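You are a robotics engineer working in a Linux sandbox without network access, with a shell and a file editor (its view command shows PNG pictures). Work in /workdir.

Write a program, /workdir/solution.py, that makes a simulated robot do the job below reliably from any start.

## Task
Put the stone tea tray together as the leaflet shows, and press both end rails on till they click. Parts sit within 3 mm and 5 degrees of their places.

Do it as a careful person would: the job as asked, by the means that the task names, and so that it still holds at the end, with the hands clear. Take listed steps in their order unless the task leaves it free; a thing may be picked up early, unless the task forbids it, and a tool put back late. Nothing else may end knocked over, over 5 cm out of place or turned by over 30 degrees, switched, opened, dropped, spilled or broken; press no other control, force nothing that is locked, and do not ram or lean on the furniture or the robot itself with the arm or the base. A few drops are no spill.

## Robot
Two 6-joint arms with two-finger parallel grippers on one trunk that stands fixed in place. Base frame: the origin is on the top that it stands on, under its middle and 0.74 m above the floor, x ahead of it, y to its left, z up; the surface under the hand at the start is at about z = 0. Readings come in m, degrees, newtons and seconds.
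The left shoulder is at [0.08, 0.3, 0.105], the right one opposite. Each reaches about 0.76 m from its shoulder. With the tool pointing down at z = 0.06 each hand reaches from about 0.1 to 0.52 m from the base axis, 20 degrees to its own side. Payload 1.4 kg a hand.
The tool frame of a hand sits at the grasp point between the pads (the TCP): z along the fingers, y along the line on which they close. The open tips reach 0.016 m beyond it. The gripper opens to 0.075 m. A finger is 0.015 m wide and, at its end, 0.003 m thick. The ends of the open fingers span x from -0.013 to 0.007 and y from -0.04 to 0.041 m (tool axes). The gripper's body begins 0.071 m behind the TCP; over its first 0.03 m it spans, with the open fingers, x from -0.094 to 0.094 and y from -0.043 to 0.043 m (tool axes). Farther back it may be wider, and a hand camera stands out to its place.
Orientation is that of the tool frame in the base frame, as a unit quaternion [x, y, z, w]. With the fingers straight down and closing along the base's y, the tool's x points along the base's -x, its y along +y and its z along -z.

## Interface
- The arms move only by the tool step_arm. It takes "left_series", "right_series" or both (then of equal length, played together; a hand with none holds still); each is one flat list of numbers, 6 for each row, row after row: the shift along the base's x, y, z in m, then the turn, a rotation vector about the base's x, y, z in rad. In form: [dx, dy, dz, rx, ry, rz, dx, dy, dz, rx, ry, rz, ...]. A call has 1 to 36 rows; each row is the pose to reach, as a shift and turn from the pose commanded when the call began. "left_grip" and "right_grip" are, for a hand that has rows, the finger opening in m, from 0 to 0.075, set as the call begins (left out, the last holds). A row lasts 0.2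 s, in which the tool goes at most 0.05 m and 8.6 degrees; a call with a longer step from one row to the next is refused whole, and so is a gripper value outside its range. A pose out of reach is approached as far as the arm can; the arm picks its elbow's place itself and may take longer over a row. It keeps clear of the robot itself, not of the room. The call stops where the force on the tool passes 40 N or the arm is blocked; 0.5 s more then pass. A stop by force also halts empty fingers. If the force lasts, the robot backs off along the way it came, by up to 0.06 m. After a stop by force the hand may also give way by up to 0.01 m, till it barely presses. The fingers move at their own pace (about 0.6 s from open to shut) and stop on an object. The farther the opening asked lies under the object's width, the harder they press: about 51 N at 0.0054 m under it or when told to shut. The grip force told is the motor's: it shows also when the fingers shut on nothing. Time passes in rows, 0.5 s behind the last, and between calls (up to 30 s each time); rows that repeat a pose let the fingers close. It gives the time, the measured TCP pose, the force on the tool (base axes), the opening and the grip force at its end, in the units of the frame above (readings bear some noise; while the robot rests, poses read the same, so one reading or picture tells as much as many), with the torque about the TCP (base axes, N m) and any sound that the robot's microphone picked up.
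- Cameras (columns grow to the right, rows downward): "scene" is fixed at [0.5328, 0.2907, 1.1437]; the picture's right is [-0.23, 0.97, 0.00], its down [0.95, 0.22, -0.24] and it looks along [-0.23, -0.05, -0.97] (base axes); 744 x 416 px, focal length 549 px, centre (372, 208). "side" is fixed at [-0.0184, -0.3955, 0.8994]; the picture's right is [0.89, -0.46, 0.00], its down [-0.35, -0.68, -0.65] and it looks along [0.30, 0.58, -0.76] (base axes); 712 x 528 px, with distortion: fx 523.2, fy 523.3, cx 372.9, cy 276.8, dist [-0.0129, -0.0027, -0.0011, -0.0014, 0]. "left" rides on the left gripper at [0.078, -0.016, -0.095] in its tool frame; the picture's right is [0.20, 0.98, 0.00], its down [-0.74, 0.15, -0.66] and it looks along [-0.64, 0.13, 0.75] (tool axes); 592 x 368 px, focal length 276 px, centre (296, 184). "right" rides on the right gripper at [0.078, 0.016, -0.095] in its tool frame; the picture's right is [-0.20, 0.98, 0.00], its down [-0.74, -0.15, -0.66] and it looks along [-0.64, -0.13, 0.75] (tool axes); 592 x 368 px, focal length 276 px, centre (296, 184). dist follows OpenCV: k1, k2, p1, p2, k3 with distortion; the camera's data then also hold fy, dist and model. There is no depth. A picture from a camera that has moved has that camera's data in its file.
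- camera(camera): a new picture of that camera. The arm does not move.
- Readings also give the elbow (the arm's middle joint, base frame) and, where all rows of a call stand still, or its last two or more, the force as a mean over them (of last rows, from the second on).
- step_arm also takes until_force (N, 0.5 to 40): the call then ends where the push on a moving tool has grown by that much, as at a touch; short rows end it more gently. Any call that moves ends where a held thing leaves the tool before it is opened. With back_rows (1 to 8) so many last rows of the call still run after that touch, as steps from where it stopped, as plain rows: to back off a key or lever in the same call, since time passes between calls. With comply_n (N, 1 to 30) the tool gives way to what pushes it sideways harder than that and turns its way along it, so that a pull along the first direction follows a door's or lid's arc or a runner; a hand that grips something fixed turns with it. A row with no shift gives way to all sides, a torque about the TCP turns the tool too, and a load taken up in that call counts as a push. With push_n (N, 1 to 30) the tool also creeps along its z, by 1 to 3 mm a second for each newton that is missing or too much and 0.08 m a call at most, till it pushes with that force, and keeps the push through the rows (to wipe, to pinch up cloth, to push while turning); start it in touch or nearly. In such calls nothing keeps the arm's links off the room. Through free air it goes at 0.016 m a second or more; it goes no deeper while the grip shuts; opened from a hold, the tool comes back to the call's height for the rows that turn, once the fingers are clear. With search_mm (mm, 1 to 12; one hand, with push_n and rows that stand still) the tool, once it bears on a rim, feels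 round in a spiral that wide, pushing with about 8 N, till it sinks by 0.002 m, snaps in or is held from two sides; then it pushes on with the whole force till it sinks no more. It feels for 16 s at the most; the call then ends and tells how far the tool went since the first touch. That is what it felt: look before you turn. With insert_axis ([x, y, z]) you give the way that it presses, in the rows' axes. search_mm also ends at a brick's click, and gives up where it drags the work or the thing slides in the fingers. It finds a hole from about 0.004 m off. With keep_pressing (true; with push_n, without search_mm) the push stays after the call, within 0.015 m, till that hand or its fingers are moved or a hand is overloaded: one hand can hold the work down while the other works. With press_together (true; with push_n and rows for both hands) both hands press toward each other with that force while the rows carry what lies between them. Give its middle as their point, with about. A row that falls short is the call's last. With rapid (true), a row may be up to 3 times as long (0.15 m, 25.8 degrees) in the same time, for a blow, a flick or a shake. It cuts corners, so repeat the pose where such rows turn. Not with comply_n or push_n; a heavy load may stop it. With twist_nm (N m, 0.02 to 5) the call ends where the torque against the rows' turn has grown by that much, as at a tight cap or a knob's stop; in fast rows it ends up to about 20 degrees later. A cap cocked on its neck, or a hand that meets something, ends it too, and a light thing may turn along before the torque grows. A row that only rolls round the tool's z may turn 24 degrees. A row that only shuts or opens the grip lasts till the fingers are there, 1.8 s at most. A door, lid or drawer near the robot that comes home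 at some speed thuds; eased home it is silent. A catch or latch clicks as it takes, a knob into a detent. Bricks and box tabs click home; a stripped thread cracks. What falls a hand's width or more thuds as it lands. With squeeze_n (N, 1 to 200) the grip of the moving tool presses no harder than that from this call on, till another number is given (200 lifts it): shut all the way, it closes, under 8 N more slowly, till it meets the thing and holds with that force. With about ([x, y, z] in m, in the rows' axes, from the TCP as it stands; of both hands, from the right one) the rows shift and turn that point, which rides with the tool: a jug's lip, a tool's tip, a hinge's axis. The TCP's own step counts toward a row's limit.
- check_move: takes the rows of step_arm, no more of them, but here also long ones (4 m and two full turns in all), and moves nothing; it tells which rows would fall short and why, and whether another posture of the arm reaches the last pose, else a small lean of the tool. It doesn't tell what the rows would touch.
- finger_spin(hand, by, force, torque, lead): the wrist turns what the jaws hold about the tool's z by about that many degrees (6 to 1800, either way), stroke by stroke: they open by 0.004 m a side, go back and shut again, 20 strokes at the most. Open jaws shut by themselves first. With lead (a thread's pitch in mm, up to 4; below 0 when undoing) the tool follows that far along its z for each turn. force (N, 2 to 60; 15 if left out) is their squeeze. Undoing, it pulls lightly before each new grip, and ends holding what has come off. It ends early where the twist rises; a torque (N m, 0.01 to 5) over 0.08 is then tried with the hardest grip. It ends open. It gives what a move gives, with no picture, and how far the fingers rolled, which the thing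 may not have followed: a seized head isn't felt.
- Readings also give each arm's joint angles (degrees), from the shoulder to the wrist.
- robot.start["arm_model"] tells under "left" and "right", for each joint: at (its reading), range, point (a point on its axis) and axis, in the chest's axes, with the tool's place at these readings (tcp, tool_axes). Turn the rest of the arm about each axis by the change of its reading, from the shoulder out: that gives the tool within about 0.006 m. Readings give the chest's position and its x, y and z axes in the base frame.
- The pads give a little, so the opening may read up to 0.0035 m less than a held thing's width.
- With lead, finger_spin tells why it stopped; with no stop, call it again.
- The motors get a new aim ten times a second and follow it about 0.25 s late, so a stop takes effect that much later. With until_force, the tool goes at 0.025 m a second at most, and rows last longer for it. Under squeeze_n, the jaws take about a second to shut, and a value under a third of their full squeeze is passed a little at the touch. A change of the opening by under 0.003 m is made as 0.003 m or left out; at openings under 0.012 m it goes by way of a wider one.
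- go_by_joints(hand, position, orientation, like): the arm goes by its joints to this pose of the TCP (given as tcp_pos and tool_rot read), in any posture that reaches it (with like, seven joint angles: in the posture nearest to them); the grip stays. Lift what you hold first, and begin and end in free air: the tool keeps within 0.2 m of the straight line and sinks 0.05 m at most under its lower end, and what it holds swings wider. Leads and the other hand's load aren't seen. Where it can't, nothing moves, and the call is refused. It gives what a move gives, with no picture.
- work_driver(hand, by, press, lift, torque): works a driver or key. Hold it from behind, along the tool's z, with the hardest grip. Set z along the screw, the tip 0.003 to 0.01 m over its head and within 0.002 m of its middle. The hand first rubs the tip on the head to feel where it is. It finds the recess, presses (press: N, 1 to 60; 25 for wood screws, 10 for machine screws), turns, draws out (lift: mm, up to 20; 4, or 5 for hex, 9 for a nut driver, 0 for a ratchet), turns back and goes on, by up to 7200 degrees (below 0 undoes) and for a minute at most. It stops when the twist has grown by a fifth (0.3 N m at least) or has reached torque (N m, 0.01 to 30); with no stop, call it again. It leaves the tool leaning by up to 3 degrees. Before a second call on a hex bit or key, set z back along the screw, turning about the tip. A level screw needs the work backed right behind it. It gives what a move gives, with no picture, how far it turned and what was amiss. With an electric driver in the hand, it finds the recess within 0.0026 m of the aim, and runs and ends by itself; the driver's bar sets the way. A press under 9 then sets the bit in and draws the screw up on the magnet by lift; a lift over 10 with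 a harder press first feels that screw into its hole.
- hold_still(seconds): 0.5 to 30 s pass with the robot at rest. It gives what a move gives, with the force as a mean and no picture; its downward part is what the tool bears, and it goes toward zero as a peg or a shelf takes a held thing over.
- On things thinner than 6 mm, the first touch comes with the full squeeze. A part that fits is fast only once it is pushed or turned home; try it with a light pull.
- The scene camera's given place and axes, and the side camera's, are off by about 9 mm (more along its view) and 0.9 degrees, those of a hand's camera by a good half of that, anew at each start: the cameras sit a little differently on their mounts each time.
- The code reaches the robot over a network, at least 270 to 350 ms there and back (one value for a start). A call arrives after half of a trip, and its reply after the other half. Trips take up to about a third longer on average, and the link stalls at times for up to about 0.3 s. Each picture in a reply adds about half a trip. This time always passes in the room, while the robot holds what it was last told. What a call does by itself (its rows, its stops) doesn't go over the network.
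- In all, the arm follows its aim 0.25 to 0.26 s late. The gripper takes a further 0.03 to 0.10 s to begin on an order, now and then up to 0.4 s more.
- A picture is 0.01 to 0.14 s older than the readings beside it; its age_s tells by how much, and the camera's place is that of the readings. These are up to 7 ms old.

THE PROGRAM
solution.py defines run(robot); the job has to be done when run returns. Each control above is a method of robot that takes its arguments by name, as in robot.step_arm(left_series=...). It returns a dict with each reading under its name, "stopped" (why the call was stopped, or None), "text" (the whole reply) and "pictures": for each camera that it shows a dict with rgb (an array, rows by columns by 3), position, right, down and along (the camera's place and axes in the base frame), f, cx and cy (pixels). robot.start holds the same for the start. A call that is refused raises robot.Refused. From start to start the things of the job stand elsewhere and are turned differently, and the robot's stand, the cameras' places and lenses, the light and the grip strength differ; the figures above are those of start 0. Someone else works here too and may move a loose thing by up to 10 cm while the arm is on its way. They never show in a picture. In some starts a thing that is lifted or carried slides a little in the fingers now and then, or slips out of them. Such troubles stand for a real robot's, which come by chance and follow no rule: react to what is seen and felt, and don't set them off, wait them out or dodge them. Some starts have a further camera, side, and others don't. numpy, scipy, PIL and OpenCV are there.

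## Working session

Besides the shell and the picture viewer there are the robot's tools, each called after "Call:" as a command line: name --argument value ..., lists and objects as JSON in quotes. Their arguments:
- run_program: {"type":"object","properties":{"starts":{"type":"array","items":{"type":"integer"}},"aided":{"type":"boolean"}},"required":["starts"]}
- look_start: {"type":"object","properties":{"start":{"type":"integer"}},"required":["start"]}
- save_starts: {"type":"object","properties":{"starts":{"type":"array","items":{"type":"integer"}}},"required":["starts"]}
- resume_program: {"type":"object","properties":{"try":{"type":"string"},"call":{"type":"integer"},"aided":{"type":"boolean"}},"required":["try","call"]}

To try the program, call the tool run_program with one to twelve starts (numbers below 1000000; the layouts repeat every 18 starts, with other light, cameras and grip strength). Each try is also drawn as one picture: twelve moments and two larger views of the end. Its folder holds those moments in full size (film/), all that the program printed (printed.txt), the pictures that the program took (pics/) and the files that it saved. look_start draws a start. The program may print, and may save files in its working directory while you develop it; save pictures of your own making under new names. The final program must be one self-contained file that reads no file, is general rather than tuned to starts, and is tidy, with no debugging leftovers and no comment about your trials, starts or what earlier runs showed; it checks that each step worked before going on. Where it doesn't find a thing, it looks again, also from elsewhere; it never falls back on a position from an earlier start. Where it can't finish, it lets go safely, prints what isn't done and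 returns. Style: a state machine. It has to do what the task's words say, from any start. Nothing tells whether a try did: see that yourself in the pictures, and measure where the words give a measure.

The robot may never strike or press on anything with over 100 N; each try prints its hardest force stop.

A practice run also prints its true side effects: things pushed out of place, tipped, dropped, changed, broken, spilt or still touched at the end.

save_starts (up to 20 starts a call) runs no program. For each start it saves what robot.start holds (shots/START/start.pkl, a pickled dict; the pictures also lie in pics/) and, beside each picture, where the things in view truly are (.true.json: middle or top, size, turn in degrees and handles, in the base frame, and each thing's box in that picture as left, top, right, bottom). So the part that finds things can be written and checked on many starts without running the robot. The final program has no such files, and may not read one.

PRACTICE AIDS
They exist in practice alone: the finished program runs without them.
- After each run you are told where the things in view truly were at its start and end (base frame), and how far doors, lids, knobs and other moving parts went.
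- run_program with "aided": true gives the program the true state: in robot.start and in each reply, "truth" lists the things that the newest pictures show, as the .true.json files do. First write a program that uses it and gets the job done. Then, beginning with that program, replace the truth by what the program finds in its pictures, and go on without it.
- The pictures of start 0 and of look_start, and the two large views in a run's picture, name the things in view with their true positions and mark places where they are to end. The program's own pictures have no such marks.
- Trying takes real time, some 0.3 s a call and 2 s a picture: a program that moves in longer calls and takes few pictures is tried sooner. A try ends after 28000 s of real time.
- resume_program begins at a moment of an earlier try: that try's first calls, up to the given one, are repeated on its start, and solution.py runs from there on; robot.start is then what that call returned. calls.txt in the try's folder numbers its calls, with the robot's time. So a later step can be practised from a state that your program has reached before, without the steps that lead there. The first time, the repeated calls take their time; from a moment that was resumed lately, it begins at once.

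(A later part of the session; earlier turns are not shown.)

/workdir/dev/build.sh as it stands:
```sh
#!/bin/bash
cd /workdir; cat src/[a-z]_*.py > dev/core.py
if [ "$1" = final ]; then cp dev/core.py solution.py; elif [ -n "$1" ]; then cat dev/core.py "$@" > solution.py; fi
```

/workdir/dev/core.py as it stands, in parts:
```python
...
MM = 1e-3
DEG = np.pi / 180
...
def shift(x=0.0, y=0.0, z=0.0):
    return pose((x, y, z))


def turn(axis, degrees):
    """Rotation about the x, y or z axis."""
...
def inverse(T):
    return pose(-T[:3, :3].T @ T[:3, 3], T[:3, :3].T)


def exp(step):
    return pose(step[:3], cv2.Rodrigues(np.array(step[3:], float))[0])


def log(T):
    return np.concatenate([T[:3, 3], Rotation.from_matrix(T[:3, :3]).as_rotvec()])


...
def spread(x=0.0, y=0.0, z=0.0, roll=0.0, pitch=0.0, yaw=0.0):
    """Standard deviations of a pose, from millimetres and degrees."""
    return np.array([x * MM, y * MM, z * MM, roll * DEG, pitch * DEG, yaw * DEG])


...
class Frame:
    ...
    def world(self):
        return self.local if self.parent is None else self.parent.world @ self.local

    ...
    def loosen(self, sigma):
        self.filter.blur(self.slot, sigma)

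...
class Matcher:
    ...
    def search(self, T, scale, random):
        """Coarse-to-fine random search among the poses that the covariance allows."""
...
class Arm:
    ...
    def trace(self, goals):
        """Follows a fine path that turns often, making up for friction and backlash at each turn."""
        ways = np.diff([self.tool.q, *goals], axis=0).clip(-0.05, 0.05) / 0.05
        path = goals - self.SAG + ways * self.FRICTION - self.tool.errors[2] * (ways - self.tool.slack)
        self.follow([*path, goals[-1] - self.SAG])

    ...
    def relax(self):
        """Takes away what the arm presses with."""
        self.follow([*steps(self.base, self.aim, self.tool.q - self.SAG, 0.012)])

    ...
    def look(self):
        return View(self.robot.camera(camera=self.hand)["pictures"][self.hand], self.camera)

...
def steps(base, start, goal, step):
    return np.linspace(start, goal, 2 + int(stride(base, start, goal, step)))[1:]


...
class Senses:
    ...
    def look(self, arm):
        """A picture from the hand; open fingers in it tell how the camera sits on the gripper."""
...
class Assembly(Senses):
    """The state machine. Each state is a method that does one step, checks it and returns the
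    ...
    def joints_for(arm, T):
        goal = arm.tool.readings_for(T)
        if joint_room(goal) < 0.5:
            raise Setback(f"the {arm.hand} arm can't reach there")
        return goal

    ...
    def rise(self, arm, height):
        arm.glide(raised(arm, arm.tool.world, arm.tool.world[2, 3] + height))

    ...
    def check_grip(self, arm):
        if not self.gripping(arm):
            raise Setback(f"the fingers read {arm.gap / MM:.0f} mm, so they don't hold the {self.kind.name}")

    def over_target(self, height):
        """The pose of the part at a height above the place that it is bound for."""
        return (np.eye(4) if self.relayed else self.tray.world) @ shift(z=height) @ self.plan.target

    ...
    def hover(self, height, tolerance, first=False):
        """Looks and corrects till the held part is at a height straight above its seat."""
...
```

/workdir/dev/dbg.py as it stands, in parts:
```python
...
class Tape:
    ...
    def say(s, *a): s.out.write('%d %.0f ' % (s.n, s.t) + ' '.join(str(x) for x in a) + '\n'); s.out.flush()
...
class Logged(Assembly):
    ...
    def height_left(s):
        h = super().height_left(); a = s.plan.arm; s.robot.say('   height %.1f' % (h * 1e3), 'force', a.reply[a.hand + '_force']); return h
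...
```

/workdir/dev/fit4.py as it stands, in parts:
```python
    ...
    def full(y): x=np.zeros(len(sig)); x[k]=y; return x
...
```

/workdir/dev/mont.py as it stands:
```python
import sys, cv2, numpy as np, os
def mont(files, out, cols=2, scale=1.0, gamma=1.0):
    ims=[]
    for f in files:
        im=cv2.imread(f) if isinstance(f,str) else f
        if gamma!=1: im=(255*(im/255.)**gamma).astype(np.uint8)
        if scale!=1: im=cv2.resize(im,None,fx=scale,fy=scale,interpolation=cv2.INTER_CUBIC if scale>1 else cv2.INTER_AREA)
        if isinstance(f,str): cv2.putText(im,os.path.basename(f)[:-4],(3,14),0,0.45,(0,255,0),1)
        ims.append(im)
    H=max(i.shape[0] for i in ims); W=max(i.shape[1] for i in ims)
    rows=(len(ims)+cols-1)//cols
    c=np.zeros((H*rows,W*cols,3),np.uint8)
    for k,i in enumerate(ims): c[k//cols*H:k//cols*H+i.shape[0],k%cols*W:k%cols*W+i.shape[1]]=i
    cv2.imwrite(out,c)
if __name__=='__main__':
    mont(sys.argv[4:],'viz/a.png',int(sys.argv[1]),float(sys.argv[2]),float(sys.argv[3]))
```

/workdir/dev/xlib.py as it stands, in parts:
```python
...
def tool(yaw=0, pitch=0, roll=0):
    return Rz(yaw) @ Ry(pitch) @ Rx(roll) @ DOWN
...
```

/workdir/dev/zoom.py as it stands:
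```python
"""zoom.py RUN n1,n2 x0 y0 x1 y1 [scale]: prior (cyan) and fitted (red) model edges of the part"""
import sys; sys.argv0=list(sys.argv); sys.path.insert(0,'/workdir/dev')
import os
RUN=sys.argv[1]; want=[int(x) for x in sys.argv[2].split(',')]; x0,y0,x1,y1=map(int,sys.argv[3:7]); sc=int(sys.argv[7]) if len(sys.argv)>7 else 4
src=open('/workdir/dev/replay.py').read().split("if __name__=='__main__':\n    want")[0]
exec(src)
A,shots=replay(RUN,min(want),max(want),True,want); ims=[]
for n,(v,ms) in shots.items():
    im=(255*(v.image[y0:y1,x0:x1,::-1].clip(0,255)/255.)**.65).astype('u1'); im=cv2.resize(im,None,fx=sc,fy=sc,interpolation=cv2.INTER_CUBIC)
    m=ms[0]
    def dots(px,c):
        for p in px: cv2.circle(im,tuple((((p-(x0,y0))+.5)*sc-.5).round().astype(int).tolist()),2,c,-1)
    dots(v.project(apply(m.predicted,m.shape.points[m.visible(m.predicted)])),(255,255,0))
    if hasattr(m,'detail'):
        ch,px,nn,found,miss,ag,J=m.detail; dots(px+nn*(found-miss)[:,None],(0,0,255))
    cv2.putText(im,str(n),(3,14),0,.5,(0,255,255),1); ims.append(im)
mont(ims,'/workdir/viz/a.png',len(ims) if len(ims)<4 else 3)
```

```bash
cd /workdir && cat > /tmp/exp.py <<'EOF'
_init = Assembly.__init__
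def _i(s, robot):
    _init(s, robot); s.todo = s.todo[-2:]; s.trials = 0; s.rnd = np.random.default_rng(int(robot.start['left_tcp_pos'][0] * 1e4))
Logged.__init__ = _i
Logged.STOP = staticmethod(lambda s, name: s.setbacks > 1 or s.trials >= 30)
def play_rows(s, rows, off):
    """rows: x, y, near height, far height (mm), yaw"""
    arm, near = s.plan.arm, np.sign(s.plan.hold[0, 3]); end = shift(near * 0.095); goals = []
    for x, y, h, far, yaw in rows:
        T = s.over_target(h * MM) @ end @ exp(spread(near * (x + off[0]), y + off[1], yaw=yaw + off[2])) @ turn('y', near * (far - h) / 190 / DEG) @ inverse(end)
        goals.append(s.joints_for(arm, T @ inverse(s.part.local)))
    arm.trace(np.vstack([steps(arm.base, arm.tool.q, goals[0], 4 * MM), *goals]))
def curve(n, *knots): return np.interp(np.linspace(0, 1, n), np.linspace(0, 1, len(knots)), knots)
def far_stage(n=36):
    k = np.arange(n); return np.column_stack([0.9 * np.sin(2 * np.pi * k / 5), 0 * k, curve(n, 5, 3, 2), curve(n, 13, 8, 1), curve(n, 0.7, 1.3, 1.3) * np.sin(2 * np.pi * k / 8)])
def strategy(i):
    if i == 0:
        k = np.arange(34); sh = k / 33; h = 13 - 11 * sh
        return [np.column_stack([1.4 * np.sin(2 * np.pi * k / 4.4), 1.4 * np.sin(2 * np.pi * k / 5.7), h, h + 5 * np.minimum(1, (1 - sh) / .35), 0.7 * np.sin(2 * np.pi * k / 5)])]
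    n = 68; k = np.arange(n)
    if i == 1:
        R = curve(n, 0.8, 2.5, 4.3, 0.8); h = curve(n, 10, 8.5, 7.5, 5)
        return [np.vstack([(0, 0, 13, 19, 0), np.column_stack([R * np.cos(2 * np.pi * k / 8), R * np.sin(2 * np.pi * k / 8), h, 0 * k + 18, 0 * k])]), far_stage()]
    if i == 2:
        h = curve(n, 11, 8, 5); R = curve(n, 2.5, 4, 4)
        return [np.vstack([(0, 0, 13, 19, 0), np.column_stack([R * np.sin(2 * np.pi * k / 7), R * np.sin(2 * np.pi * k / 30) * .8, h, 0 * k + 18, 0 * k])]), far_stage()]
def _insert(s):
    arm = s.plan.arm; i = s.trials % 3; s.trials += 1; off = s.rnd.uniform(-1, 1, 3) * (2.5, 2, 0.5); hs = []
    for rows in strategy(i):
        play_rows(s, rows, off); hs.append(Assembly.height_left(s) * 1e3)
    s.tray.loosen(spread(0.2, 0.2, yaw=0.05)); arm.look(); s.check_grip(arm)
    t = min([t for t in s.robot.truth if t['name'] == 'end rail'], key=lambda t: np.linalg.norm(t['centre'] - s.part.world[:3, 3]))
    s.robot.say('TRIAL', i, 'hold %.0f %+.0f' % (s.plan.hold[0, 3] * 1e3, s.plan.hold[0, 0]), 'off %.2f %.2f %.2f' % tuple(off), 'z %.0f' % (t['centre'][2] * 1e3), 'tilt', t['tilt'], 'h %.1f %.1f' % (hs[0], hs[-1]), [t['centre'] for t in s.robot.truth if 'stone' in t['name']])
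    arm.relax(); s.rise(arm, 0.02 - min(hs[-1], 11) * MM)
    s.hover(18 * MM, 2.5 * MM, True)
    return s.insert
Assembly.insert = _insert
EOF
dev/build.sh dev/dbg.py /tmp/exp.py && python3 -c "import solution"
```

```text
(no output)
```

Call:
run_program --starts '[0,7,9,17,3,11]' --aided true

```text
start 0: the program ran to its end; ended at 947 s after 354 calls; force stops 0; side effects: dt rail0 is still touched; picture: runs/019_start0/film.png
truly, at the start (base frame, m): stone tea tray middle [0.372, 0.24, 0.027], turned -85.0 degrees; drip pan middle [0.33, 0.49, 0.01], turned 0.0 degrees; notched bearer middle [0.257, 0.62, 0.01], turned -90.0 degrees; notched bearer middle [0.407, 0.662, 0.01], turned -95.0 degrees; pale slat middle [0.371, -0.013, 0.007], turned -3.0 degrees; dark slat middle [0.249, -0.105, 0.007], turned 0.0 degrees; pale slat middle [0.342, 0.047, 0.007], turned -6.0 degrees; pale slat middle [0.44, -0.252, 0.007], turned 16.0 degrees; pale slat middle [0.311, -0.068, 0.007], turned 1.0 degrees; dark slat middle [0.339, -0.146, 0.007], turned 2.0 degrees; pale slat middle [0.336, -0.18, 0.007], turned 0.0 degrees; end rail middle [0.155, 0.388, 0.015], turned -6.0 degrees; end rail middle [0.141, 0.084, 0.015], turned 14.0 degrees; tea tray leaflet middle [0.615, 0.241, 0.133], turned -94.0 degrees; rail block middle [0.155, 0.388, 0.007], turned -96.0 degrees; rail block middle [0.141, 0.084, 0.007], turned -76.0 degrees
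truly, at the end (base frame, m): stone tea tray middle [0.372, 0.24, 0.027], turned -85.0 degrees; drip pan middle [0.33, 0.49, 0.01], turned 0.0 degrees; notched bearer middle [0.257, 0.62, 0.01], turned -90.0 degrees; notched bearer middle [0.407, 0.662, 0.01], turned -95.0 degrees; pale slat middle [0.371, -0.013, 0.007], turned -3.0 degrees; dark slat middle [0.249, -0.105, 0.007], turned 0.0 degrees; pale slat middle [0.342, 0.047, 0.007], turned -6.0 degrees; pale slat middle [0.44, -0.252, 0.007], turned 16.0 degrees; pale slat middle [0.311, -0.068, 0.007], turned 1.0 degrees; dark slat middle [0.339, -0.146, 0.007], turned 2.0 degrees; pale slat middle [0.336, -0.18, 0.007], turned 0.0 degrees; end rail middle [0.365, 0.361, 0.074], turned -85.0 degrees; end rail middle [0.141, 0.084, 0.015], turned 14.0 degrees; tea tray leaflet middle [0.615, 0.241, 0.133], turned -94.0 degrees; rail block middle [0.155, 0.388, 0.007], turned -96.0 degrees; rail block middle [0.141, 0.084, 0.007], turned -76.0 degrees

start 7: the program ran to its end; ended at 935 s after 330 calls; force stops 0; side effects: dt rail1 is still touched; picture: runs/019_start7/film.png
truly, at the start (base frame, m): stone tea tray middle [0.367, 0.24, 0.027], turned -97.0 degrees; drip pan middle [0.319, 0.491, 0.01], turned 1.0 degrees; notched bearer middle [0.37, 0.616, 0.01], turned 92.0 degrees; notched bearer middle [0.41, 0.73, 0.01], turned 34.0 degrees; pale slat middle [0.332, -0.002, 0.007], turned 5.0 degrees; dark slat middle [0.459, -0.121, 0.007], turned -178.0 degrees; pale slat middle [0.272, 0.053, 0.007], turned 7.0 degrees; pale slat middle [0.38, -0.214, 0.007], turned 3.0 degrees; pale slat middle [0.345, -0.063, 0.007], turned -3.0 degrees; dark slat middle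 [0.37, -0.286, 0.007], turned 175.0 degrees; pale slat middle [0.318, -0.169, 0.007], turned -2.0 degrees; end rail middle [0.141, 0.375, 0.015], turned -3.0 degrees; end rail middle [0.117, 0.112, 0.015], turned 0.0 degrees; rail block middle [0.141, 0.375, 0.007], turned -93.0 degrees; yellow tea caddy middle [0.32, -0.62, 0.017], turned -90.0 degrees; green tea caddy middle [0.22, -0.62, 0.017], turned -90.0 degrees
truly, at the end (base frame, m): stone tea tray middle [0.367, 0.24, 0.027], turned -97.0 degrees; drip pan middle [0.319, 0.491, 0.01], turned 1.0 degrees; notched bearer middle [0.37, 0.616, 0.01], turned 92.0 degrees; notched bearer middle [0.41, 0.73, 0.01], turned 34.0 degrees; pale slat middle [0.332, -0.002, 0.007], turned 5.0 degrees; dark slat middle [0.459, -0.121, 0.007], turned -178.0 degrees; pale slat middle [0.272, 0.053, 0.007], turned 7.0 degrees; pale slat middle [0.38, -0.214, 0.007], turned 3.0 degrees; pale slat middle [0.345, -0.063, 0.007], turned -3.0 degrees; dark slat middle [0.37, -0.286, 0.007], turned 175.0 degrees; pale slat middle [0.318, -0.169, 0.007], turned -2.0 degrees; end rail middle [0.176, 0.341, 0.01], turned -3.0 degrees; end rail middle [0.382, 0.359, 0.076], turned 83.0 degrees; tea tray leaflet middle [0.604, 0.299, 0.133], turned -92.0 degrees; rail block middle [0.141, 0.375, 0.007], turned -93.0 degrees; rail block middle [0.117, 0.112, 0.007], turned -90.0 degrees
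Setback: the end rail is not under the hand.

start 9: the program ran to its end; ended at 935 s after 374 calls; force stops 0; side effects: dt rail0 is still touched; picture: runs/019_start9/film.png
truly, at the start (base frame, m): stone tea tray middle [0.341, 0.223, 0.027], turned -108.0 degrees; drip pan middle [0.33, 0.49, 0.01], turned 0.0 degrees; notched bearer middle [0.295, 0.651, 0.01], turned -77.0 degrees; notched bearer middle [0.347, 0.736, 0.01], turned -73.0 degrees; pale slat middle [0.345, 0.007, 0.007], turned 0.0 degrees; dark slat middle [0.309, -0.091, 0.007], turned 2.0 degrees; pale slat middle [0.32, 0.04, 0.007], turned 0.0 degrees; pale slat middle [0.316, -0.28, 0.007], turned -9.0 degrees; pale slat middle [0.345, -0.04, 0.007], turned -7.0 degrees; dark slat middle [0.359, -0.139, 0.007], turned -4.0 degrees; pale slat middle [0.344, -0.204, 0.007], turned 10.0 degrees; end rail middle [0.154, 0.341, 0.015], turned -5.0 degrees; end rail middle [0.143, 0.072, 0.015], turned 5.0 degrees; tea tray leaflet middle [0.63, 0.231, 0.133], turned -97.0 degrees; rail block middle [0.154, 0.341, 0.007], turned -95.0 degrees; rail block middle [0.143, 0.072, 0.007], turned -85.0 degrees
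truly, at the end (base frame, m): stone tea tray middle [0.341, 0.223, 0.027], turned -107.0 degrees; drip pan middle [0.33, 0.49, 0.01], turned 0.0 degrees; notched bearer middle [0.295, 0.651, 0.01], turned -77.0 degrees; notched bearer middle [0.347, 0.736, 0.01], turned -73.0 degrees; pale slat middle [0.345, 0.007, 0.007], turned 0.0 degrees; dark slat middle [0.309, -0.091, 0.007], turned 2.0 degrees; pale slat middle [0.32, 0.04, 0.007], turned 0.0 degrees; pale slat middle [0.316, -0.28, 0.007], turned -9.0 degrees; pale slat middle [0.345, -0.04, 0.007], turned -7.0 degrees; dark slat middle [0.359, -0.139, 0.007], turned -4.0 degrees; pale slat middle [0.344, -0.204, 0.007], turned 10.0 degrees; end rail middle [0.376, 0.337, 0.076], turned -107.0 degrees; end rail middle [0.143, 0.072, 0.015], turned 5.0 degrees; tea tray leaflet middle [0.63, 0.231, 0.133], turned -97.0 degrees; rail block middle [0.154, 0.341, 0.007], turned -95.0 degrees; rail block middle [0.143, 0.072, 0.007], turned -85.0 degrees

start 17: the program ran to its end; ended at 167 s after 90 calls; force stops 0; side effects: dt rail0 is still touched; picture: runs/019_start17/film.png
truly, at the start (base frame, m): stone tea tray middle [0.365, 0.226, 0.027], turned 68.0 degrees; drip pan middle [0.37, 0.494, 0.01], turned 0.0 degrees; notched bearer middle [0.323, 0.61, 0.01], turned -96.0 degrees; notched bearer middle [0.38, 0.728, 0.01], turned -146.0 degrees; pale slat middle [0.263, -0.021, 0.007], turned -5.0 degrees; dark slat middle [0.319, -0.095, 0.007], turned -5.0 degrees; pale slat middle [0.328, 0.023, 0.007], turned 0.0 degrees; pale slat middle [0.244, -0.246, 0.007], turned -6.0 degrees; pale slat middle [0.244, -0.324, 0.007], turned -14.0 degrees; dark slat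 middle [0.332, -0.143, 0.007], turned 2.0 degrees; pale slat middle [0.417, -0.203, 0.007], turned 0.0 degrees; end rail middle [0.164, 0.368, 0.015], turned -10.0 degrees; end rail middle [0.158, 0.127, 0.015], turned -4.0 degrees; tea tray leaflet middle [0.633, 0.251, 0.133], turned -88.0 degrees; rail block middle [0.164, 0.368, 0.007], turned -100.0 degrees; rail block middle [0.158, 0.127, 0.007], turned -94.0 degrees
truly, at the end (base frame, m): stone tea tray middle [0.365, 0.226, 0.027], turned 68.0 degrees; drip pan middle [0.37, 0.494, 0.01], turned 0.0 degrees; notched bearer middle [0.323, 0.61, 0.01], turned -96.0 degrees; notched bearer middle [0.38, 0.728, 0.01], turned -146.0 degrees; pale slat middle [0.263, -0.021, 0.007], turned -5.0 degrees; dark slat middle [0.319, -0.095, 0.007], turned -5.0 degrees; pale slat middle [0.328, 0.023, 0.007], turned 0.0 degrees; pale slat middle [0.244, -0.246, 0.007], turned -6.0 degrees; pale slat middle [0.244, -0.324, 0.007], turned -14.0 degrees; dark slat middle [0.332, -0.143, 0.007], turned 2.0 degrees; pale slat middle [0.417, -0.203, 0.007], turned 0.0 degrees; end rail middle [0.412, 0.337, 0.079], turned -112.0 degrees; end rail middle [0.158, 0.127, 0.015], turned -4.0 degrees; tea tray leaflet middle [0.633, 0.251, 0.133], turned -88.0 degrees; rail block middle [0.164, 0.368, 0.007], turned -100.0 degrees; rail block middle [0.158, 0.127, 0.007], turned -94.0 degrees
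Setback: the left arm can't reach there.
Setback: the left arm can't reach there.

start 3: the program ran to its end; ended at 949 s after 376 calls; force stops 0; side effects: dt rail0 is still touched; picture: runs/019_start3/film.png
truly, at the start (base frame, m): stone tea tray middle [0.432, 0.174, 0.027], turned -94.0 degrees; drip pan middle [0.388, 0.435, 0.01], turned 2.0 degrees; notched bearer middle [0.209, 0.561, 0.01], turned -98.0 degrees; notched bearer middle [0.432, 0.625, 0.01], turned -112.0 degrees; pale slat middle [0.363, -0.054, 0.007], turned -3.0 degrees; dark slat middle [0.433, -0.142, 0.007], turned -1.0 degrees; pale slat middle [0.383, -0.016, 0.007], turned 0.0 degrees; pale slat middle [0.262, -0.337, 0.007], turned 173.0 degrees; pale slat middle [0.364, -0.1, 0.007], turned 3.0 degrees; dark slat middle [0.346, -0.18, 0.007], turned 0.0 degrees; pale slat middle [0.453, -0.226, 0.007], turned -8.0 degrees; end rail middle [0.217, 0.326, 0.015], turned -8.0 degrees; end rail middle [0.147, 0.074, 0.012], turned 9.0 degrees; rail block middle [0.217, 0.326, 0.007], turned -98.0 degrees; tea tray leaflet middle [0.672, 0.267, 0.133], turned -90.0 degrees; rail block middle [0.215, 0.045, 0.007], turned -90.0 degrees
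truly, at the end (base frame, m): stone tea tray middle [0.432, 0.174, 0.027], turned -94.0 degrees; drip pan middle [0.388, 0.435, 0.01], turned 2.0 degrees; notched bearer middle [0.209, 0.561, 0.01], turned -98.0 degrees; notched bearer middle [0.432, 0.625, 0.01], turned -112.0 degrees; pale slat middle [0.363, -0.054, 0.007], turned -3.0 degrees; dark slat middle [0.433, -0.142, 0.007], turned -1.0 degrees; pale slat middle [0.383, -0.016, 0.007], turned 0.0 degrees; pale slat middle [0.262, -0.337, 0.007], turned 173.0 degrees; pale slat middle [0.364, -0.1, 0.007], turned 3.0 degrees; dark slat middle [0.346, -0.18, 0.007], turned 0.0 degrees; pale slat middle [0.453, -0.226, 0.007], turned -8.0 degrees; end rail middle [0.439, 0.294, 0.073], turned -93.0 degrees; end rail middle [0.147, 0.074, 0.012], turned 9.0 degrees; rail block middle [0.217, 0.326, 0.007], turned -98.0 degrees; tea tray leaflet middle [0.672, 0.267, 0.133], turned -90.0 degrees; rail block middle [0.215, 0.045, 0.007], turned -90.0 degrees

start 11: the program ran to its end; ended at 961 s after 452 calls; force stops 0; side effects: dt rail0 is still touched; picture: runs/019_start11/film.png
truly, at the start (base frame, m): stone tea tray middle [0.414, 0.16, 0.027], turned -91.0 degrees; drip pan middle [0.437, 0.476, 0.01], turned -89.0 degrees; notched bearer middle [0.358, 0.709, 0.01], turned 114.0 degrees; notched bearer middle [0.414, 0.633, 0.01], turned 90.0 degrees; pale slat middle [0.317, -0.031, 0.007], turned 14.0 degrees; dark slat middle [0.331, -0.313, 0.007], turned -2.0 degrees; pale slat middle [0.409, -0.18, 0.007], turned 0.0 degrees; pale slat middle [0.368, -0.271, 0.007], turned -3.0 degrees; pale slat middle [0.434, -0.122, 0.007], turned 1.0 degrees; dark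 slat middle [0.38, -0.39, 0.007], turned -12.0 degrees; pale slat middle [0.377, -0.223, 0.007], turned 5.0 degrees; end rail middle [0.203, 0.357, 0.015], turned 14.0 degrees; end rail middle [0.151, 0.105, 0.015], turned -10.0 degrees; rail block middle [0.203, 0.357, 0.007], turned -76.0 degrees; tea tray leaflet middle [0.643, 0.171, 0.133], turned -92.0 degrees; rail block middle [0.151, 0.105, 0.007], turned -100.0 degrees
truly, at the end (base frame, m): stone tea tray middle [0.414, 0.16, 0.027], turned -91.0 degrees; drip pan middle [0.437, 0.476, 0.01], turned -89.0 degrees; notched bearer middle [0.358, 0.709, 0.01], turned 114.0 degrees; notched bearer middle [0.414, 0.633, 0.01], turned 90.0 degrees; pale slat middle [0.317, -0.031, 0.007], turned 14.0 degrees; dark slat middle [0.331, -0.313, 0.007], turned -2.0 degrees; pale slat middle [0.409, -0.18, 0.007], turned 0.0 degrees; pale slat middle [0.368, -0.271, 0.007], turned -3.0 degrees; pale slat middle [0.434, -0.122, 0.007], turned 1.0 degrees; dark slat middle [0.38, -0.39, 0.007], turned -12.0 degrees; pale slat middle [0.377, -0.223, 0.007], turned 5.0 degrees; end rail middle [0.413, 0.28, 0.072], turned 89.0 degrees; end rail middle [0.151, 0.105, 0.015], turned -10.0 degrees; rail block middle [0.203, 0.357, 0.007], turned -76.0 degrees; tea tray leaflet middle [0.643, 0.171, 0.133], turned -92.0 degrees; rail block middle [0.151, 0.105, 0.007], turned -100.0 degrees
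```

```bash
cd /workdir; cat > /tmp/tr.py <<'EOF'
import sys,re,glob,numpy as np,cv2
runs=sorted(glob.glob(f'/workdir/runs/{sys.argv[1]}_*')); img=np.full((3*210,len(runs)*230,3),255,np.uint8); tot={}
for j,r in enumerate(runs):
    for l in open(r+'/log.txt'):
        m=re.search(r'TRIAL (\d) hold (\S+) (\S+) off (\S+) (\S+) (\S+) z (\d+) tilt (\d+) h (\S+) (\S+)',l)
        if not m: continue
        i,hx,cam,x,y,yaw,z,tilt,h0,h1=map(float,m.groups()); i=int(i)
        res=0 if z<=59 else 1 if z<=63 else 2; tot.setdefault(i,[]).append(res)
        cv2.circle(img,(int(j*230+115+x*40),int(i*210+110-y*40)),6,[(0,160,0),(0,180,255),(0,0,255)][res],-1)
        cv2.putText(img,'%.0f/%.0f'%(h0,h1),(int(j*230+122+x*40),int(i*210+114-y*40)),0,.33,(0,0,0))
        cv2.putText(img,r[-7:]+' S%d %d%+d'%(i,hx,cam),(j*230+3,i*210+12),0,.4,(0,0,0)); cv2.drawMarker(img,(j*230+115,i*210+110),(128,128,128),0,10); cv2.rectangle(img,(j*230,i*210),(j*230+230,i*210+210),(0,0,0))
cv2.imwrite('/workdir/viz/a.png',img)
for i in tot: print(i,np.bincount(tot[i],minlength=3))
EOF
python3 /tmp/tr.py 019; dev/show 019_start17 74 90 150; dev/show 019_start7 36 60 200
```

```text
0 [13  4 34]
1 [22  2 26]
2 [27  2 21]
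75 131 TRIAL 0 hold 70 -1 off -2.12 0.74 0.01 z 57 tilt 1 h 0.2 0.2 [[0.365, 0.226, 0.027]]
77 135       glide [-0.   0.  19.8] miss [1.3 0.2 0.5] dq [ 0.   0.6 -5.6  5.   0.  -0. ] err [ 0.1   0.08 -0.22 -0.1  -0.2   0.  ]
78 135     end rail OK q0.94/1.0/30 [-0.2  0.   0.1 -0.   0.  -0. ] true-est [1.8 5.  2.3 0.2] TILT 1
78 135     stone tray OK q0.96/1.0/48 [ 0.3  0.4 -0.2  0.1 -0.   0.1] true-est [ 5.2 -1.8  1.   0.1]
79 137       glide [-0.7  0.4 -2.8] miss [ 1.5  0.1 -0.6] dq [-0.1  0.5 -0.1  0.2  0.4  0.2] err [ 0.05  0.01  0.02 -0.43 -0.19 -0.14]
80 137     end rail OK q0.94/1.0/30 [ 0. -0.  0.  0. -0.  0.] true-est [1.  4.6 2.  0.2] TILT 1
80 137     stone tray OK q0.96/1.0/45 [ 0.3 -0.8  0.3 -0.2 -0.   0. ] true-est [ 5.1 -1.7  1.   0.1]
80 137 INSERT
80 137 SETBACK the left arm can't reach there
80 137 RECOVER
82 142       glide [-0.  0. 30.] miss [ 0.5  0.2 -3.2] dq [-0.1 -6.5  3.3 -2.9  0.2  0.1] err [ 0.04  0.16  0.47 -0.51 -0.01  0.02]
82 142 TAKE_STOCK
85 152     stone tray OK q0.93/0.9/389 [-0.1 -0.1  0.2  0.   0.1 -0. ] true-est [ 4.  -1.   1.   0.1]
85 152    survey leaflet drip(369,490,0|130) pale(415,-206,0|118) pale(240,-248,174|118) pale(260,-23,175|118) pale(240,-327,165|118) pale(324,18,0|11
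85 152 ALIGN
88 164     end rail OK q0.72/0.5/30 q0.82/1.0/30 [-0.9  0.1 -0.1 -0.   0.2 -0.1] true-est [2.1 4.  7.3 0.3] TILT 1
88 164     stone tray OK q0.95/1.0/47 [-0.2  0.5 -0.1  0.1  0.  -0. ] true-est [ 3.9 -1.   1.   0.1]
89 167       glide [ 0.1 -2.2 -9.7] miss [1.4 0.7 1.4] dq [-0.4  3.  -2.6  2.1  0.1 -0.4] err [ 0.11 -0.09 -0.25 -0.07 -0.05 -0.09]
90 167     end rail OK q0.86/1.0/30 [ 0. -0.  0. -0. -0.  0.] true-est [ 1.7  3.3 11.1  0.1] TILT 3
90 167     stone tray OK q0.96/1.0/46 [ 0.2  0.  -0.1  0.   0.   0.1] true-est [ 3.9 -1.   1.   0.1]
90 167 INSERT
90 167 SETBACK the left arm can't reach there
90 167 RECOVER
36 75    plan end rail left cost 5.3  lean 0 off 70 roll 0 at [140. 377.]
36 75 APPROACH
38 84     end rail OK q0.88/-/67 q0.87/-/67 [ 0.6 -1.7 -0.2 -0.4 -0.1 -1. ] true-est [-2.3  0.1  1.1  0.4]
40 89     end rail FAIL q0.04/0.1/41 q0.14/0.1/26 [ 0. -0.  0.  0. -0.  0.] true-est [-34.2 -36.8   3.9   0.4] TILT 41
40 89 SETBACK the end rail is not under the hand
40 89 RECOVER
42 94       glide [-0. -0. 30.] miss [-0.2 -0.6  0.3] dq [-0.1 -1.6 -5.8  7.3 -0.   0.1] err [-0.19 -0.5   0.18 -0.    0.02  0.21]
42 94 TAKE_STOCK
44 101     stone tray OK q0.90/0.9/354 [ 0.1 -0.2 -0.3 -0.1 -0.  -0. ] true-est [-2.8 -1.3  1.  -0.2]
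44 101    survey leaflet drip(319,493,0|130) pale(273,55,7|118) pale(333,0,5|118) pale(345,-60,177|118) pale(376,-213,3|117) pale(319,-168,-1|117) bear(370,619,0|117) bear(407,733,123|115) end (116,11
44 101 CHOOSE
51 101    plan end rail left cost 2.0  lean 0 off 45 roll 0 at [116. 114.]
51 101 APPROACH
54 118     end rail OK q0.86/0.9/92 q0.86/0.9/92 [ 0.7  1.4 -0.2 -1.3  0.2  0.6] true-est [-2.6 -2.1  1.1  0.1]
56 125     end rail OK q0.91/1.0/53 [-0.7 -0.4  0.4  1.   0.   0. ] true-est [-2.1 -1.6  1.   0. ]
57 128       glide [  0.9  -1.4 -19.7] miss [ 0.2 -0.4 -0.7] dq [ 0.9  2.   2.6 -4.4 -1.3 -0.6] err [ 0.09  0.36 -0.18  0.08 -0.1  -0.03]
58 128     end rail OK q0.84/1.0/53 [-0.3 -0.  -0.   0.3  0.1 -0. ] true-est [-1.9 -1.9  1.   0.1]
58 128 GRASP
60 132       glide [-0.  0. 25.] miss [-0.4 -1.3 -0.4] dq [ 0.1 -1.8 -4.   5.8  0.  -0.1] err [-0.15 -0.21  0.16 -0.46  0.01  0.07]
60 132 ALIGN
```

View /workdir/viz/a.png

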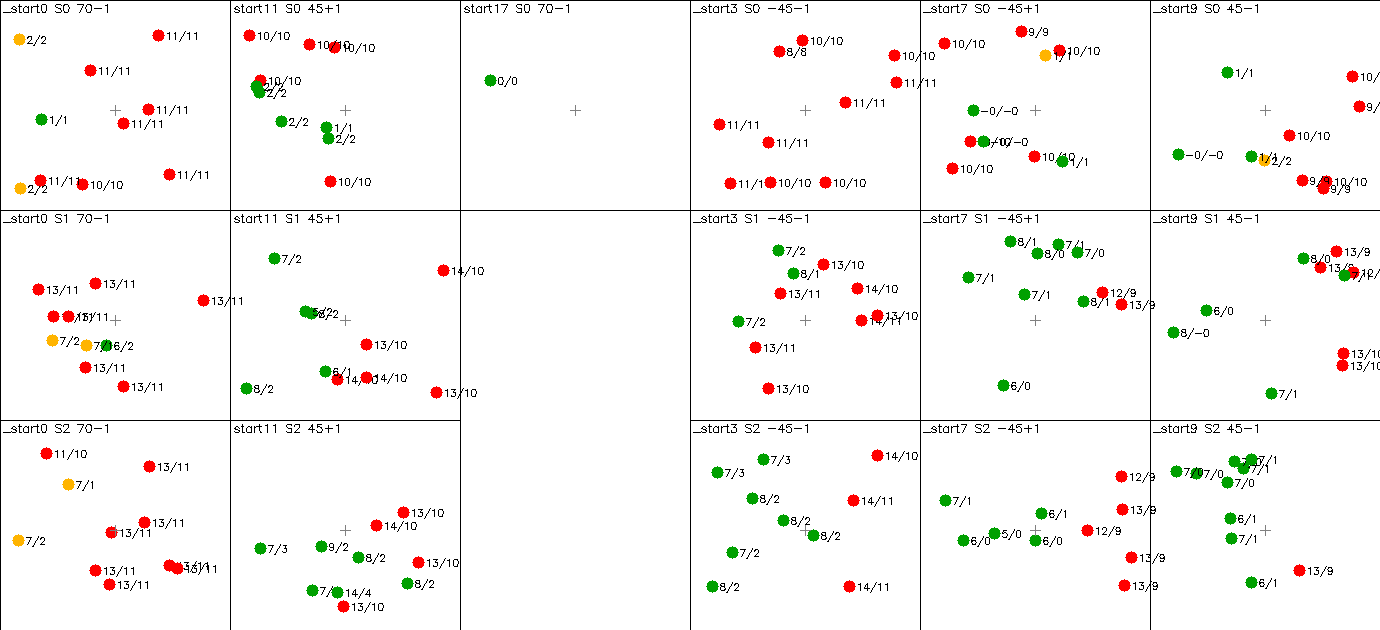

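```bash
cd /workdir && grep -B0 -A3 TRIAL runs/019_start0/log.txt | grep -E "TRIAL|rail" | cut -c1-130 | head -70; python3 dev/zoom.py 019_start0 65,100,200,300 150 60 450 300 2
```

```text
67 131 TRIAL 0 hold 70 -1 off -1.85 -0.23 -0.27 z 56 tilt 0 h 0.9 0.9 [[0.372, 0.24, 0.027]]
70 135     end rail OK q0.92/1.0/27 [ 0.1  0.  -0.1 -0.  -0.   0. ] true-est [ 5.5  1.9  1.1 -0.1]
76 163 TRIAL 1 hold 70 -1 off -0.21 -0.63 0.03 z 57 tilt 0 h 5.9 1.6 [[0.372, 0.24, 0.027]]
79 167     end rail OK q0.94/1.0/27 [ 0.   0.  -0.1 -0.  -0.  -0. ] true-est [ 6.5  2.2  1.6 -0.3]
85 194 TRIAL 2 hold 70 -1 off -1.71 1.91 0.25 z 66 tilt 0 h 11.2 9.7 [[0.372, 0.24, 0.027]]
88 198     end rail OK q0.94/1.0/27 [-0.2  0.   0.1 -0.   0.  -0. ] true-est [ 6.1  1.4  4.  -0.1]
93 210 TRIAL 0 hold 70 -1 off -2.38 1.77 -0.41 z 61 tilt 3 h 1.9 1.9 [[0.372, 0.24, 0.027]]
96 214     end rail OK q0.76/0.7/27 q0.83/1.0/28 [-1.   0.   0.3 -0.   0.3 -0. ] true-est [6.4 1.5 9.6 0.2] TILT 3
102 242 TRIAL 1 hold 70 -1 off -0.71 -0.63 -0.02 z 60 tilt 3 h 7.0 1.1 [[0.372, 0.24, 0.027]]
105 246     end rail OK q0.90/1.0/29 [-0.3  0.   0.5 -0.   0.2 -0. ] true-est [ 6.9  1.   9.  -0.5] TILT 3
111 273 TRIAL 2 hold 70 -1 off -1.16 1.14 0.03 z 60 tilt 3 h 6.7 1.2 [[0.372, 0.24, 0.027]]
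114 277     end rail OK q0.93/1.0/29 [-0.2  0.   0.4 -0.   0.1 -0. ] true-est [ 7.5  1.8  8.5 -0.3] TILT 2
117 287 TRIAL 0 hold 70 -1 off -2.37 -1.97 -0.31 z 61 tilt 3 h 1.9 1.9 [[0.372, 0.24, 0.027]]
120 291     end rail OK q0.91/1.0/29 [-0.2  0.   0.3 -0.   0.1 -0. ] true-est [6.7 2.1 8.2 0.3] TILT 2
126 318 TRIAL 1 hold 70 -1 off -1.56 -0.51 -0.01 z 60 tilt 3 h 7.0 1.8 [[0.372, 0.24, 0.027]]
129 322     end rail OK q0.88/1.0/29 [-0.2  0.   0.2 -0.   0.1 -0. ] true-est [ 7.3  2.   8.4 -0.4] TILT 2
135 350 TRIAL 2 hold 70 -1 off -2.42 -0.26 0.14 z 61 tilt 3 h 7.3 2.2 [[0.372, 0.24, 0.027]]
138 354     end rail OK q0.93/1.0/29 [-0.1  0.   0.2 -0.   0.1 -0. ] true-est [ 7.   0.8  8.3 -0.4] TILT 3
141 364 TRIAL 0 hold 70 -1 off 1.09 1.86 -0.01 z 68 tilt 1 h 11.1 11.1 [[0.372, 0.24, 0.027]]
144 367     end rail OK q0.88/1.0/29 [-0.1  0.   0.1 -0.   0.  -0. ] true-est [ 7.7  1.8  6.1 -0.1] TILT 1
152 397 TRIAL 1 hold 70 -1 off -1.55 0.10 -0.39 z 67 tilt 1 h 13.3 11.1 [[0.372, 0.24, 0.027]]
155 401     end rail OK q0.95/1.0/29 [-0.   0.   0.1 -0.   0.  -0. ] true-est [7.3 0.8 3.5 0.5] TILT 1
163 431 TRIAL 2 hold 70 -1 off 0.73 0.18 0.46 z 66 tilt 0 h 13.1 10.7 [[0.372, 0.24, 0.027]]
166 435     end rail OK q0.95/1.0/29 [-0.  0.  0. -0. -0. -0.] true-est [ 7.2  1.5  3.2 -0.3]
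171 447 TRIAL 0 hold 70 -1 off 1.36 -1.60 0.25 z 68 tilt 1 h 11.3 11.3 [[0.372, 0.24, 0.027]]
174 451     end rail OK q0.95/1.0/29 [ 0.  0. -0. -0. -0. -0.] true-est [ 7.2  1.2  4.2 -0.3] TILT 1
182 481 TRIAL 1 hold 70 -1 off -1.17 0.08 0.19 z 67 tilt 1 h 13.0 10.9 [[0.372, 0.24, 0.027]]
185 485     end rail OK q0.95/1.0/29 [ 0.  0. -0. -0. -0. -0.] true-est [ 7.7  1.3  2.6 -0.1] TILT 1
193 515 TRIAL 2 hold 70 -1 off -0.48 -1.02 0.27 z 66 tilt 0 h 12.8 10.7 [[0.372, 0.24, 0.027]]
196 518     end rail OK q0.95/1.0/29 [ 0.  0. -0. -0. -0.  0.] true-est [7.3 1.3 2.7 0.4]
201 531 TRIAL 0 hold 70 -1 off 0.21 -0.34 -0.20 z 67 tilt 1 h 11.2 11.2 [[0.372, 0.24, 0.027]]
204 534     end rail OK q0.95/1.0/29 [ 0.  0. -0. -0. -0. -0.] true-est [8.  2.  3.3 0.1] TILT 1
214 567 TRIAL 1 hold 70 -1 off -1.91 0.76 0.32 z 66 tilt 1 h 13.1 10.8 [[0.372, 0.24, 0.027]]
217 571     end rail OK q0.95/1.0/29 [ 0.  0.  0. -0.  0. -0.] true-est [8.2 1.5 3.  0.2] TILT 1
225 601 TRIAL 2 hold 70 -1 off 0.86 1.59 0.05 z 66 tilt 1 h 12.7 10.8 [[0.372, 0.24, 0.027]]
228 604     end rail OK q0.95/1.0/29 [ 0.  0.  0. -0.  0. -0.] true-est [ 7.3  1.   2.3 -0.4] TILT 1
233 617 TRIAL 0 hold 70 -1 off 0.84 0.02 0.31 z 66 tilt 1 h 11.0 11.0 [[0.372, 0.24, 0.027]]
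236 620     end rail OK q0.95/1.0/29 [-0.  0.  0. -0. -0. -0.] true-est [ 7.5  1.7  2.4 -0.2] TILT 1
244 651 TRIAL 1 hold 70 -1 off -0.74 -1.18 -0.17 z 66 tilt 1 h 13.1 10.9 [[0.372, 0.24, 0.027]]
247 654     end rail OK q0.95/1.0/29 [ 0.  0. -0. -0. -0. -0.] true-est [ 7.9  1.9  2.2 -0.3] TILT 1
255 684 TRIAL 2 hold 70 -1 off 1.37 -0.88 -0.08 z 66 tilt 1 h 12.8 11.0 [[0.372, 0.24, 0.027]]
258 688     end rail OK q0.95/1.0/29 [-0.  0. -0. -0. -0. -0.] true-est [8.3 1.4 2.5 0.2] TILT 1
263 700 TRIAL 0 hold 70 -1 off -0.61 0.98 -0.01 z 67 tilt 1 h 11.1 11.1 [[0.372, 0.24, 0.027]]
266 704     end rail OK q0.95/1.0/29 [ 0.  0.  0. -0.  0. -0.] true-est [8.1 1.9 2.  0.1] TILT 1
274 734 TRIAL 1 hold 70 -1 off -0.48 0.91 -0.16 z 66 tilt 1 h 12.9 10.8 [[0.372, 0.24, 0.027]]
277 738     end rail OK q0.92/1.0/29 [ 0.  0.  0. -0.  0. -0.] true-est [7.  1.8 2.3 0.6] TILT 1
285 768 TRIAL 2 hold 70 -1 off 1.56 -0.97 -0.36 z 66 tilt 1 h 13.0 11.1 [[0.372, 0.24, 0.027]]
288 772     end rail OK q0.95/1.0/29 [-0.  0. -0. -0. -0. -0.] true-est [7.9 1.2 2.7 0.3] TILT 1
295 787 TRIAL 0 hold 70 -1 off -0.82 -1.86 -0.12 z 66 tilt 1 h 10.5 10.5 [[0.372, 0.24, 0.027]]
298 790     end rail OK q0.95/1.0/29 [ 0.  0. -0. -0. -0. -0.] true-est [7.6 1.2 2.7 0.1] TILT 1
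306 820 TRIAL 1 hold 70 -1 off 0.22 -1.66 0.09 z 66 tilt 1 h 12.8 10.9 [[0.372, 0.24, 0.027]]
309 824     end rail OK q0.95/1.0/29 [ 0.  0.  0. -0.  0. -0.] true-est [ 7.4  1.4  2.3 -0.2] TILT 1
319 856 TRIAL 2 hold 70 -1 off -0.15 -1.35 0.24 z 66 tilt 0 h 12.9 11.0 [[0.372, 0.24, 0.027]]
322 860     end rail OK q0.94/1.0/29 [-0.  0. -0. -0. -0. -0.] true-est [ 7.4  1.7  2.7 -0.1] TILT 1
327 873 TRIAL 0 hold 70 -1 off -1.86 -1.76 0.18 z 67 tilt 1 h 11.2 11.2 [[0.372, 0.24, 0.027]]
330 876     end rail OK q0.95/1.0/29 [ 0.  0. -0. -0. -0. -0.] true-est [ 7.7  1.4  2.  -0.1] TILT 1
338 906 TRIAL 1 hold 70 -1 off 2.22 0.48 -0.39 z 66 tilt 1 h 12.6 10.8 [[0.372, 0.24, 0.027]]
341 910     end rail OK q0.95/1.0/29 [-0.  0.  0. -0. -0. -0.] true-est [8.2 1.1 2.9 0.3] TILT 1
349 940 TRIAL 2 hold 70 -1 off -0.09 -0.07 0.23 z 66 tilt 1 h 12.7 11.0 [[0.372, 0.24, 0.027]]
352 944     end rail OK q0.92/1.0/29 [-0.  0. -0. -0. -0. -0.] true-est [7.8 1.4 2.3 0.7] TILT 1
```

View /workdir/viz/a.png

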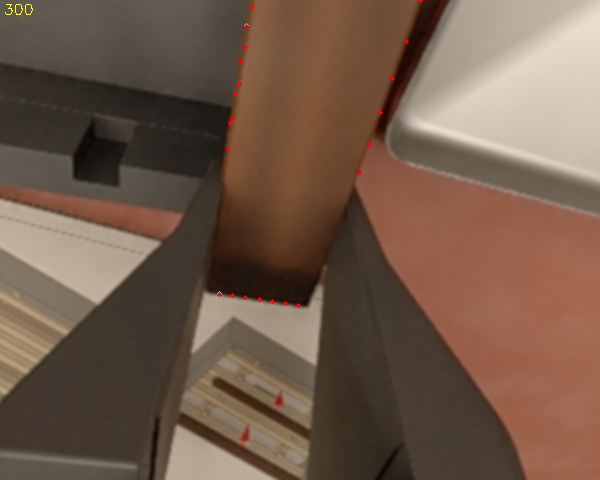

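```bash
cd /workdir && dev/show 018_start7 118 160 170 | grep -v glide; python3 dev/replay.py 018_start7 124,132,143,145,152,163
```

```text
118 241    plan end rail left cost 0.0  lean 0 off 45 roll 0 at [140. 551.]
118 241 APPROACH
120 248     end rail OK q0.85/1.0/92 q0.85/1.0/92 [-1.4  0.5  0.1  1.   0.1  0. ] true-est [-0.7 -1.8 -0.1  0.1]
122 253     end rail OK q0.79/1.0/99 [ 1.3  0.2  0.9 -0.3  0.4 -0.1] true-est [-1.  -1.9 -0.7  0.1]
124 256     end rail OK q0.74/0.9/85 q0.72/0.9/86 [ 0.6 -0.  -0.  -0.4 -0.1  0. ] true-est [-1.1 -1.9 -0.7  0.1]
124 256 GRASP
126 260 ALIGN
127 262    ! step_arm stopped in row 6 (left hand): the held thing left the tool; the commanded pose is now the measured one stopped in row 6 (left hand): the held thing 
127 262 SETBACK the left arm was stopped: stopped in row 6 (left hand): the held thing left the tool; the commanded pose is now the measured one
127 262 RECOVER
128 263 TAKE_STOCK
131 271     stone tray OK q0.92/0.9/281 [ 0.1 -0.2 -0.5 -0.1  0.  -0. ] true-est [-1.9 -1.   1.1 -0.1]
131 271    survey leaflet drip(317,493,0|130) pale(379,-215,2|118) pale(332,-1,6|118) pale(343,-61,177|118) pale(320,-170,178|117) pale(269,55,7|117) bear(373,618,2|117) 
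131 271 CHOOSE
141 271    plan end rail left cost 0.1  lean 0 off 45 roll 0 at [ 94. 561.]
141 271 APPROACH
143 283     end rail OK q0.71/0.5/92 q0.68/0.4/92 [ 1.   0.8 -4.2  0.3  0.3  0.3] true-est [-1.8 -2.7  1.2 -0.1] TILT 180
145 288     end rail OK q0.68/0.8/99 q0.50/0.8/99 [-0.  -1.8 -2.3  1.2 -0.6 -0.3] true-est [-1.6 -1.7  3.   0.1] TILT 180
147 291     end rail OK q0.67/1.0/86 q0.56/1.0/86 [-0.4  0.1 -1.   0.7 -0.2  0. ] true-est [-1.3 -1.3  3.8  0.1] TILT 180
147 291 GRASP
149 295 ALIGN
151 302     end rail OK q0.75/0.9/43 [ 0.  -0.3 -0.7  0.   0.1 -0.2] true-est [2.1 0.2 7.6 0.2] TILT 179
151 302     stone tray OK q0.91/0.8/118 [-0.4  0.6  0.5 -0.   0.1 -0.1] true-est [-0.8 -1.3  0.9 -0. ]
153 304     end rail OK q0.73/0.9/43 [-0.  0. -0.  0.  0.  0.] true-est [ 1.4 -0.2  8.7  0.1] TILT 179
153 304     stone tray OK q0.92/0.8/117 [ 0.5 -0.2 -0.1 -0.   0.   0.1] true-est [-1.1 -1.2  0.9 -0. ]
153 304 INSERT
155 314    height 4.7 force [1.3, -0.2, 2.6]
156 316    height 4.1 force [0.7, -0.8, 5.1]
159 328    height 3.9 force [2.0, -0.9, 6.5]
Setback: the end rail stays 10 mm above its seat.
Setback: the end rail stays 10 mm above its seat.
Setback: the end rail stays 10 mm above its seat.
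Setback: the left arm was stopped: stopped in row 6 (left hand): the held thing left the tool; the commanded pose is now the measured one.
```

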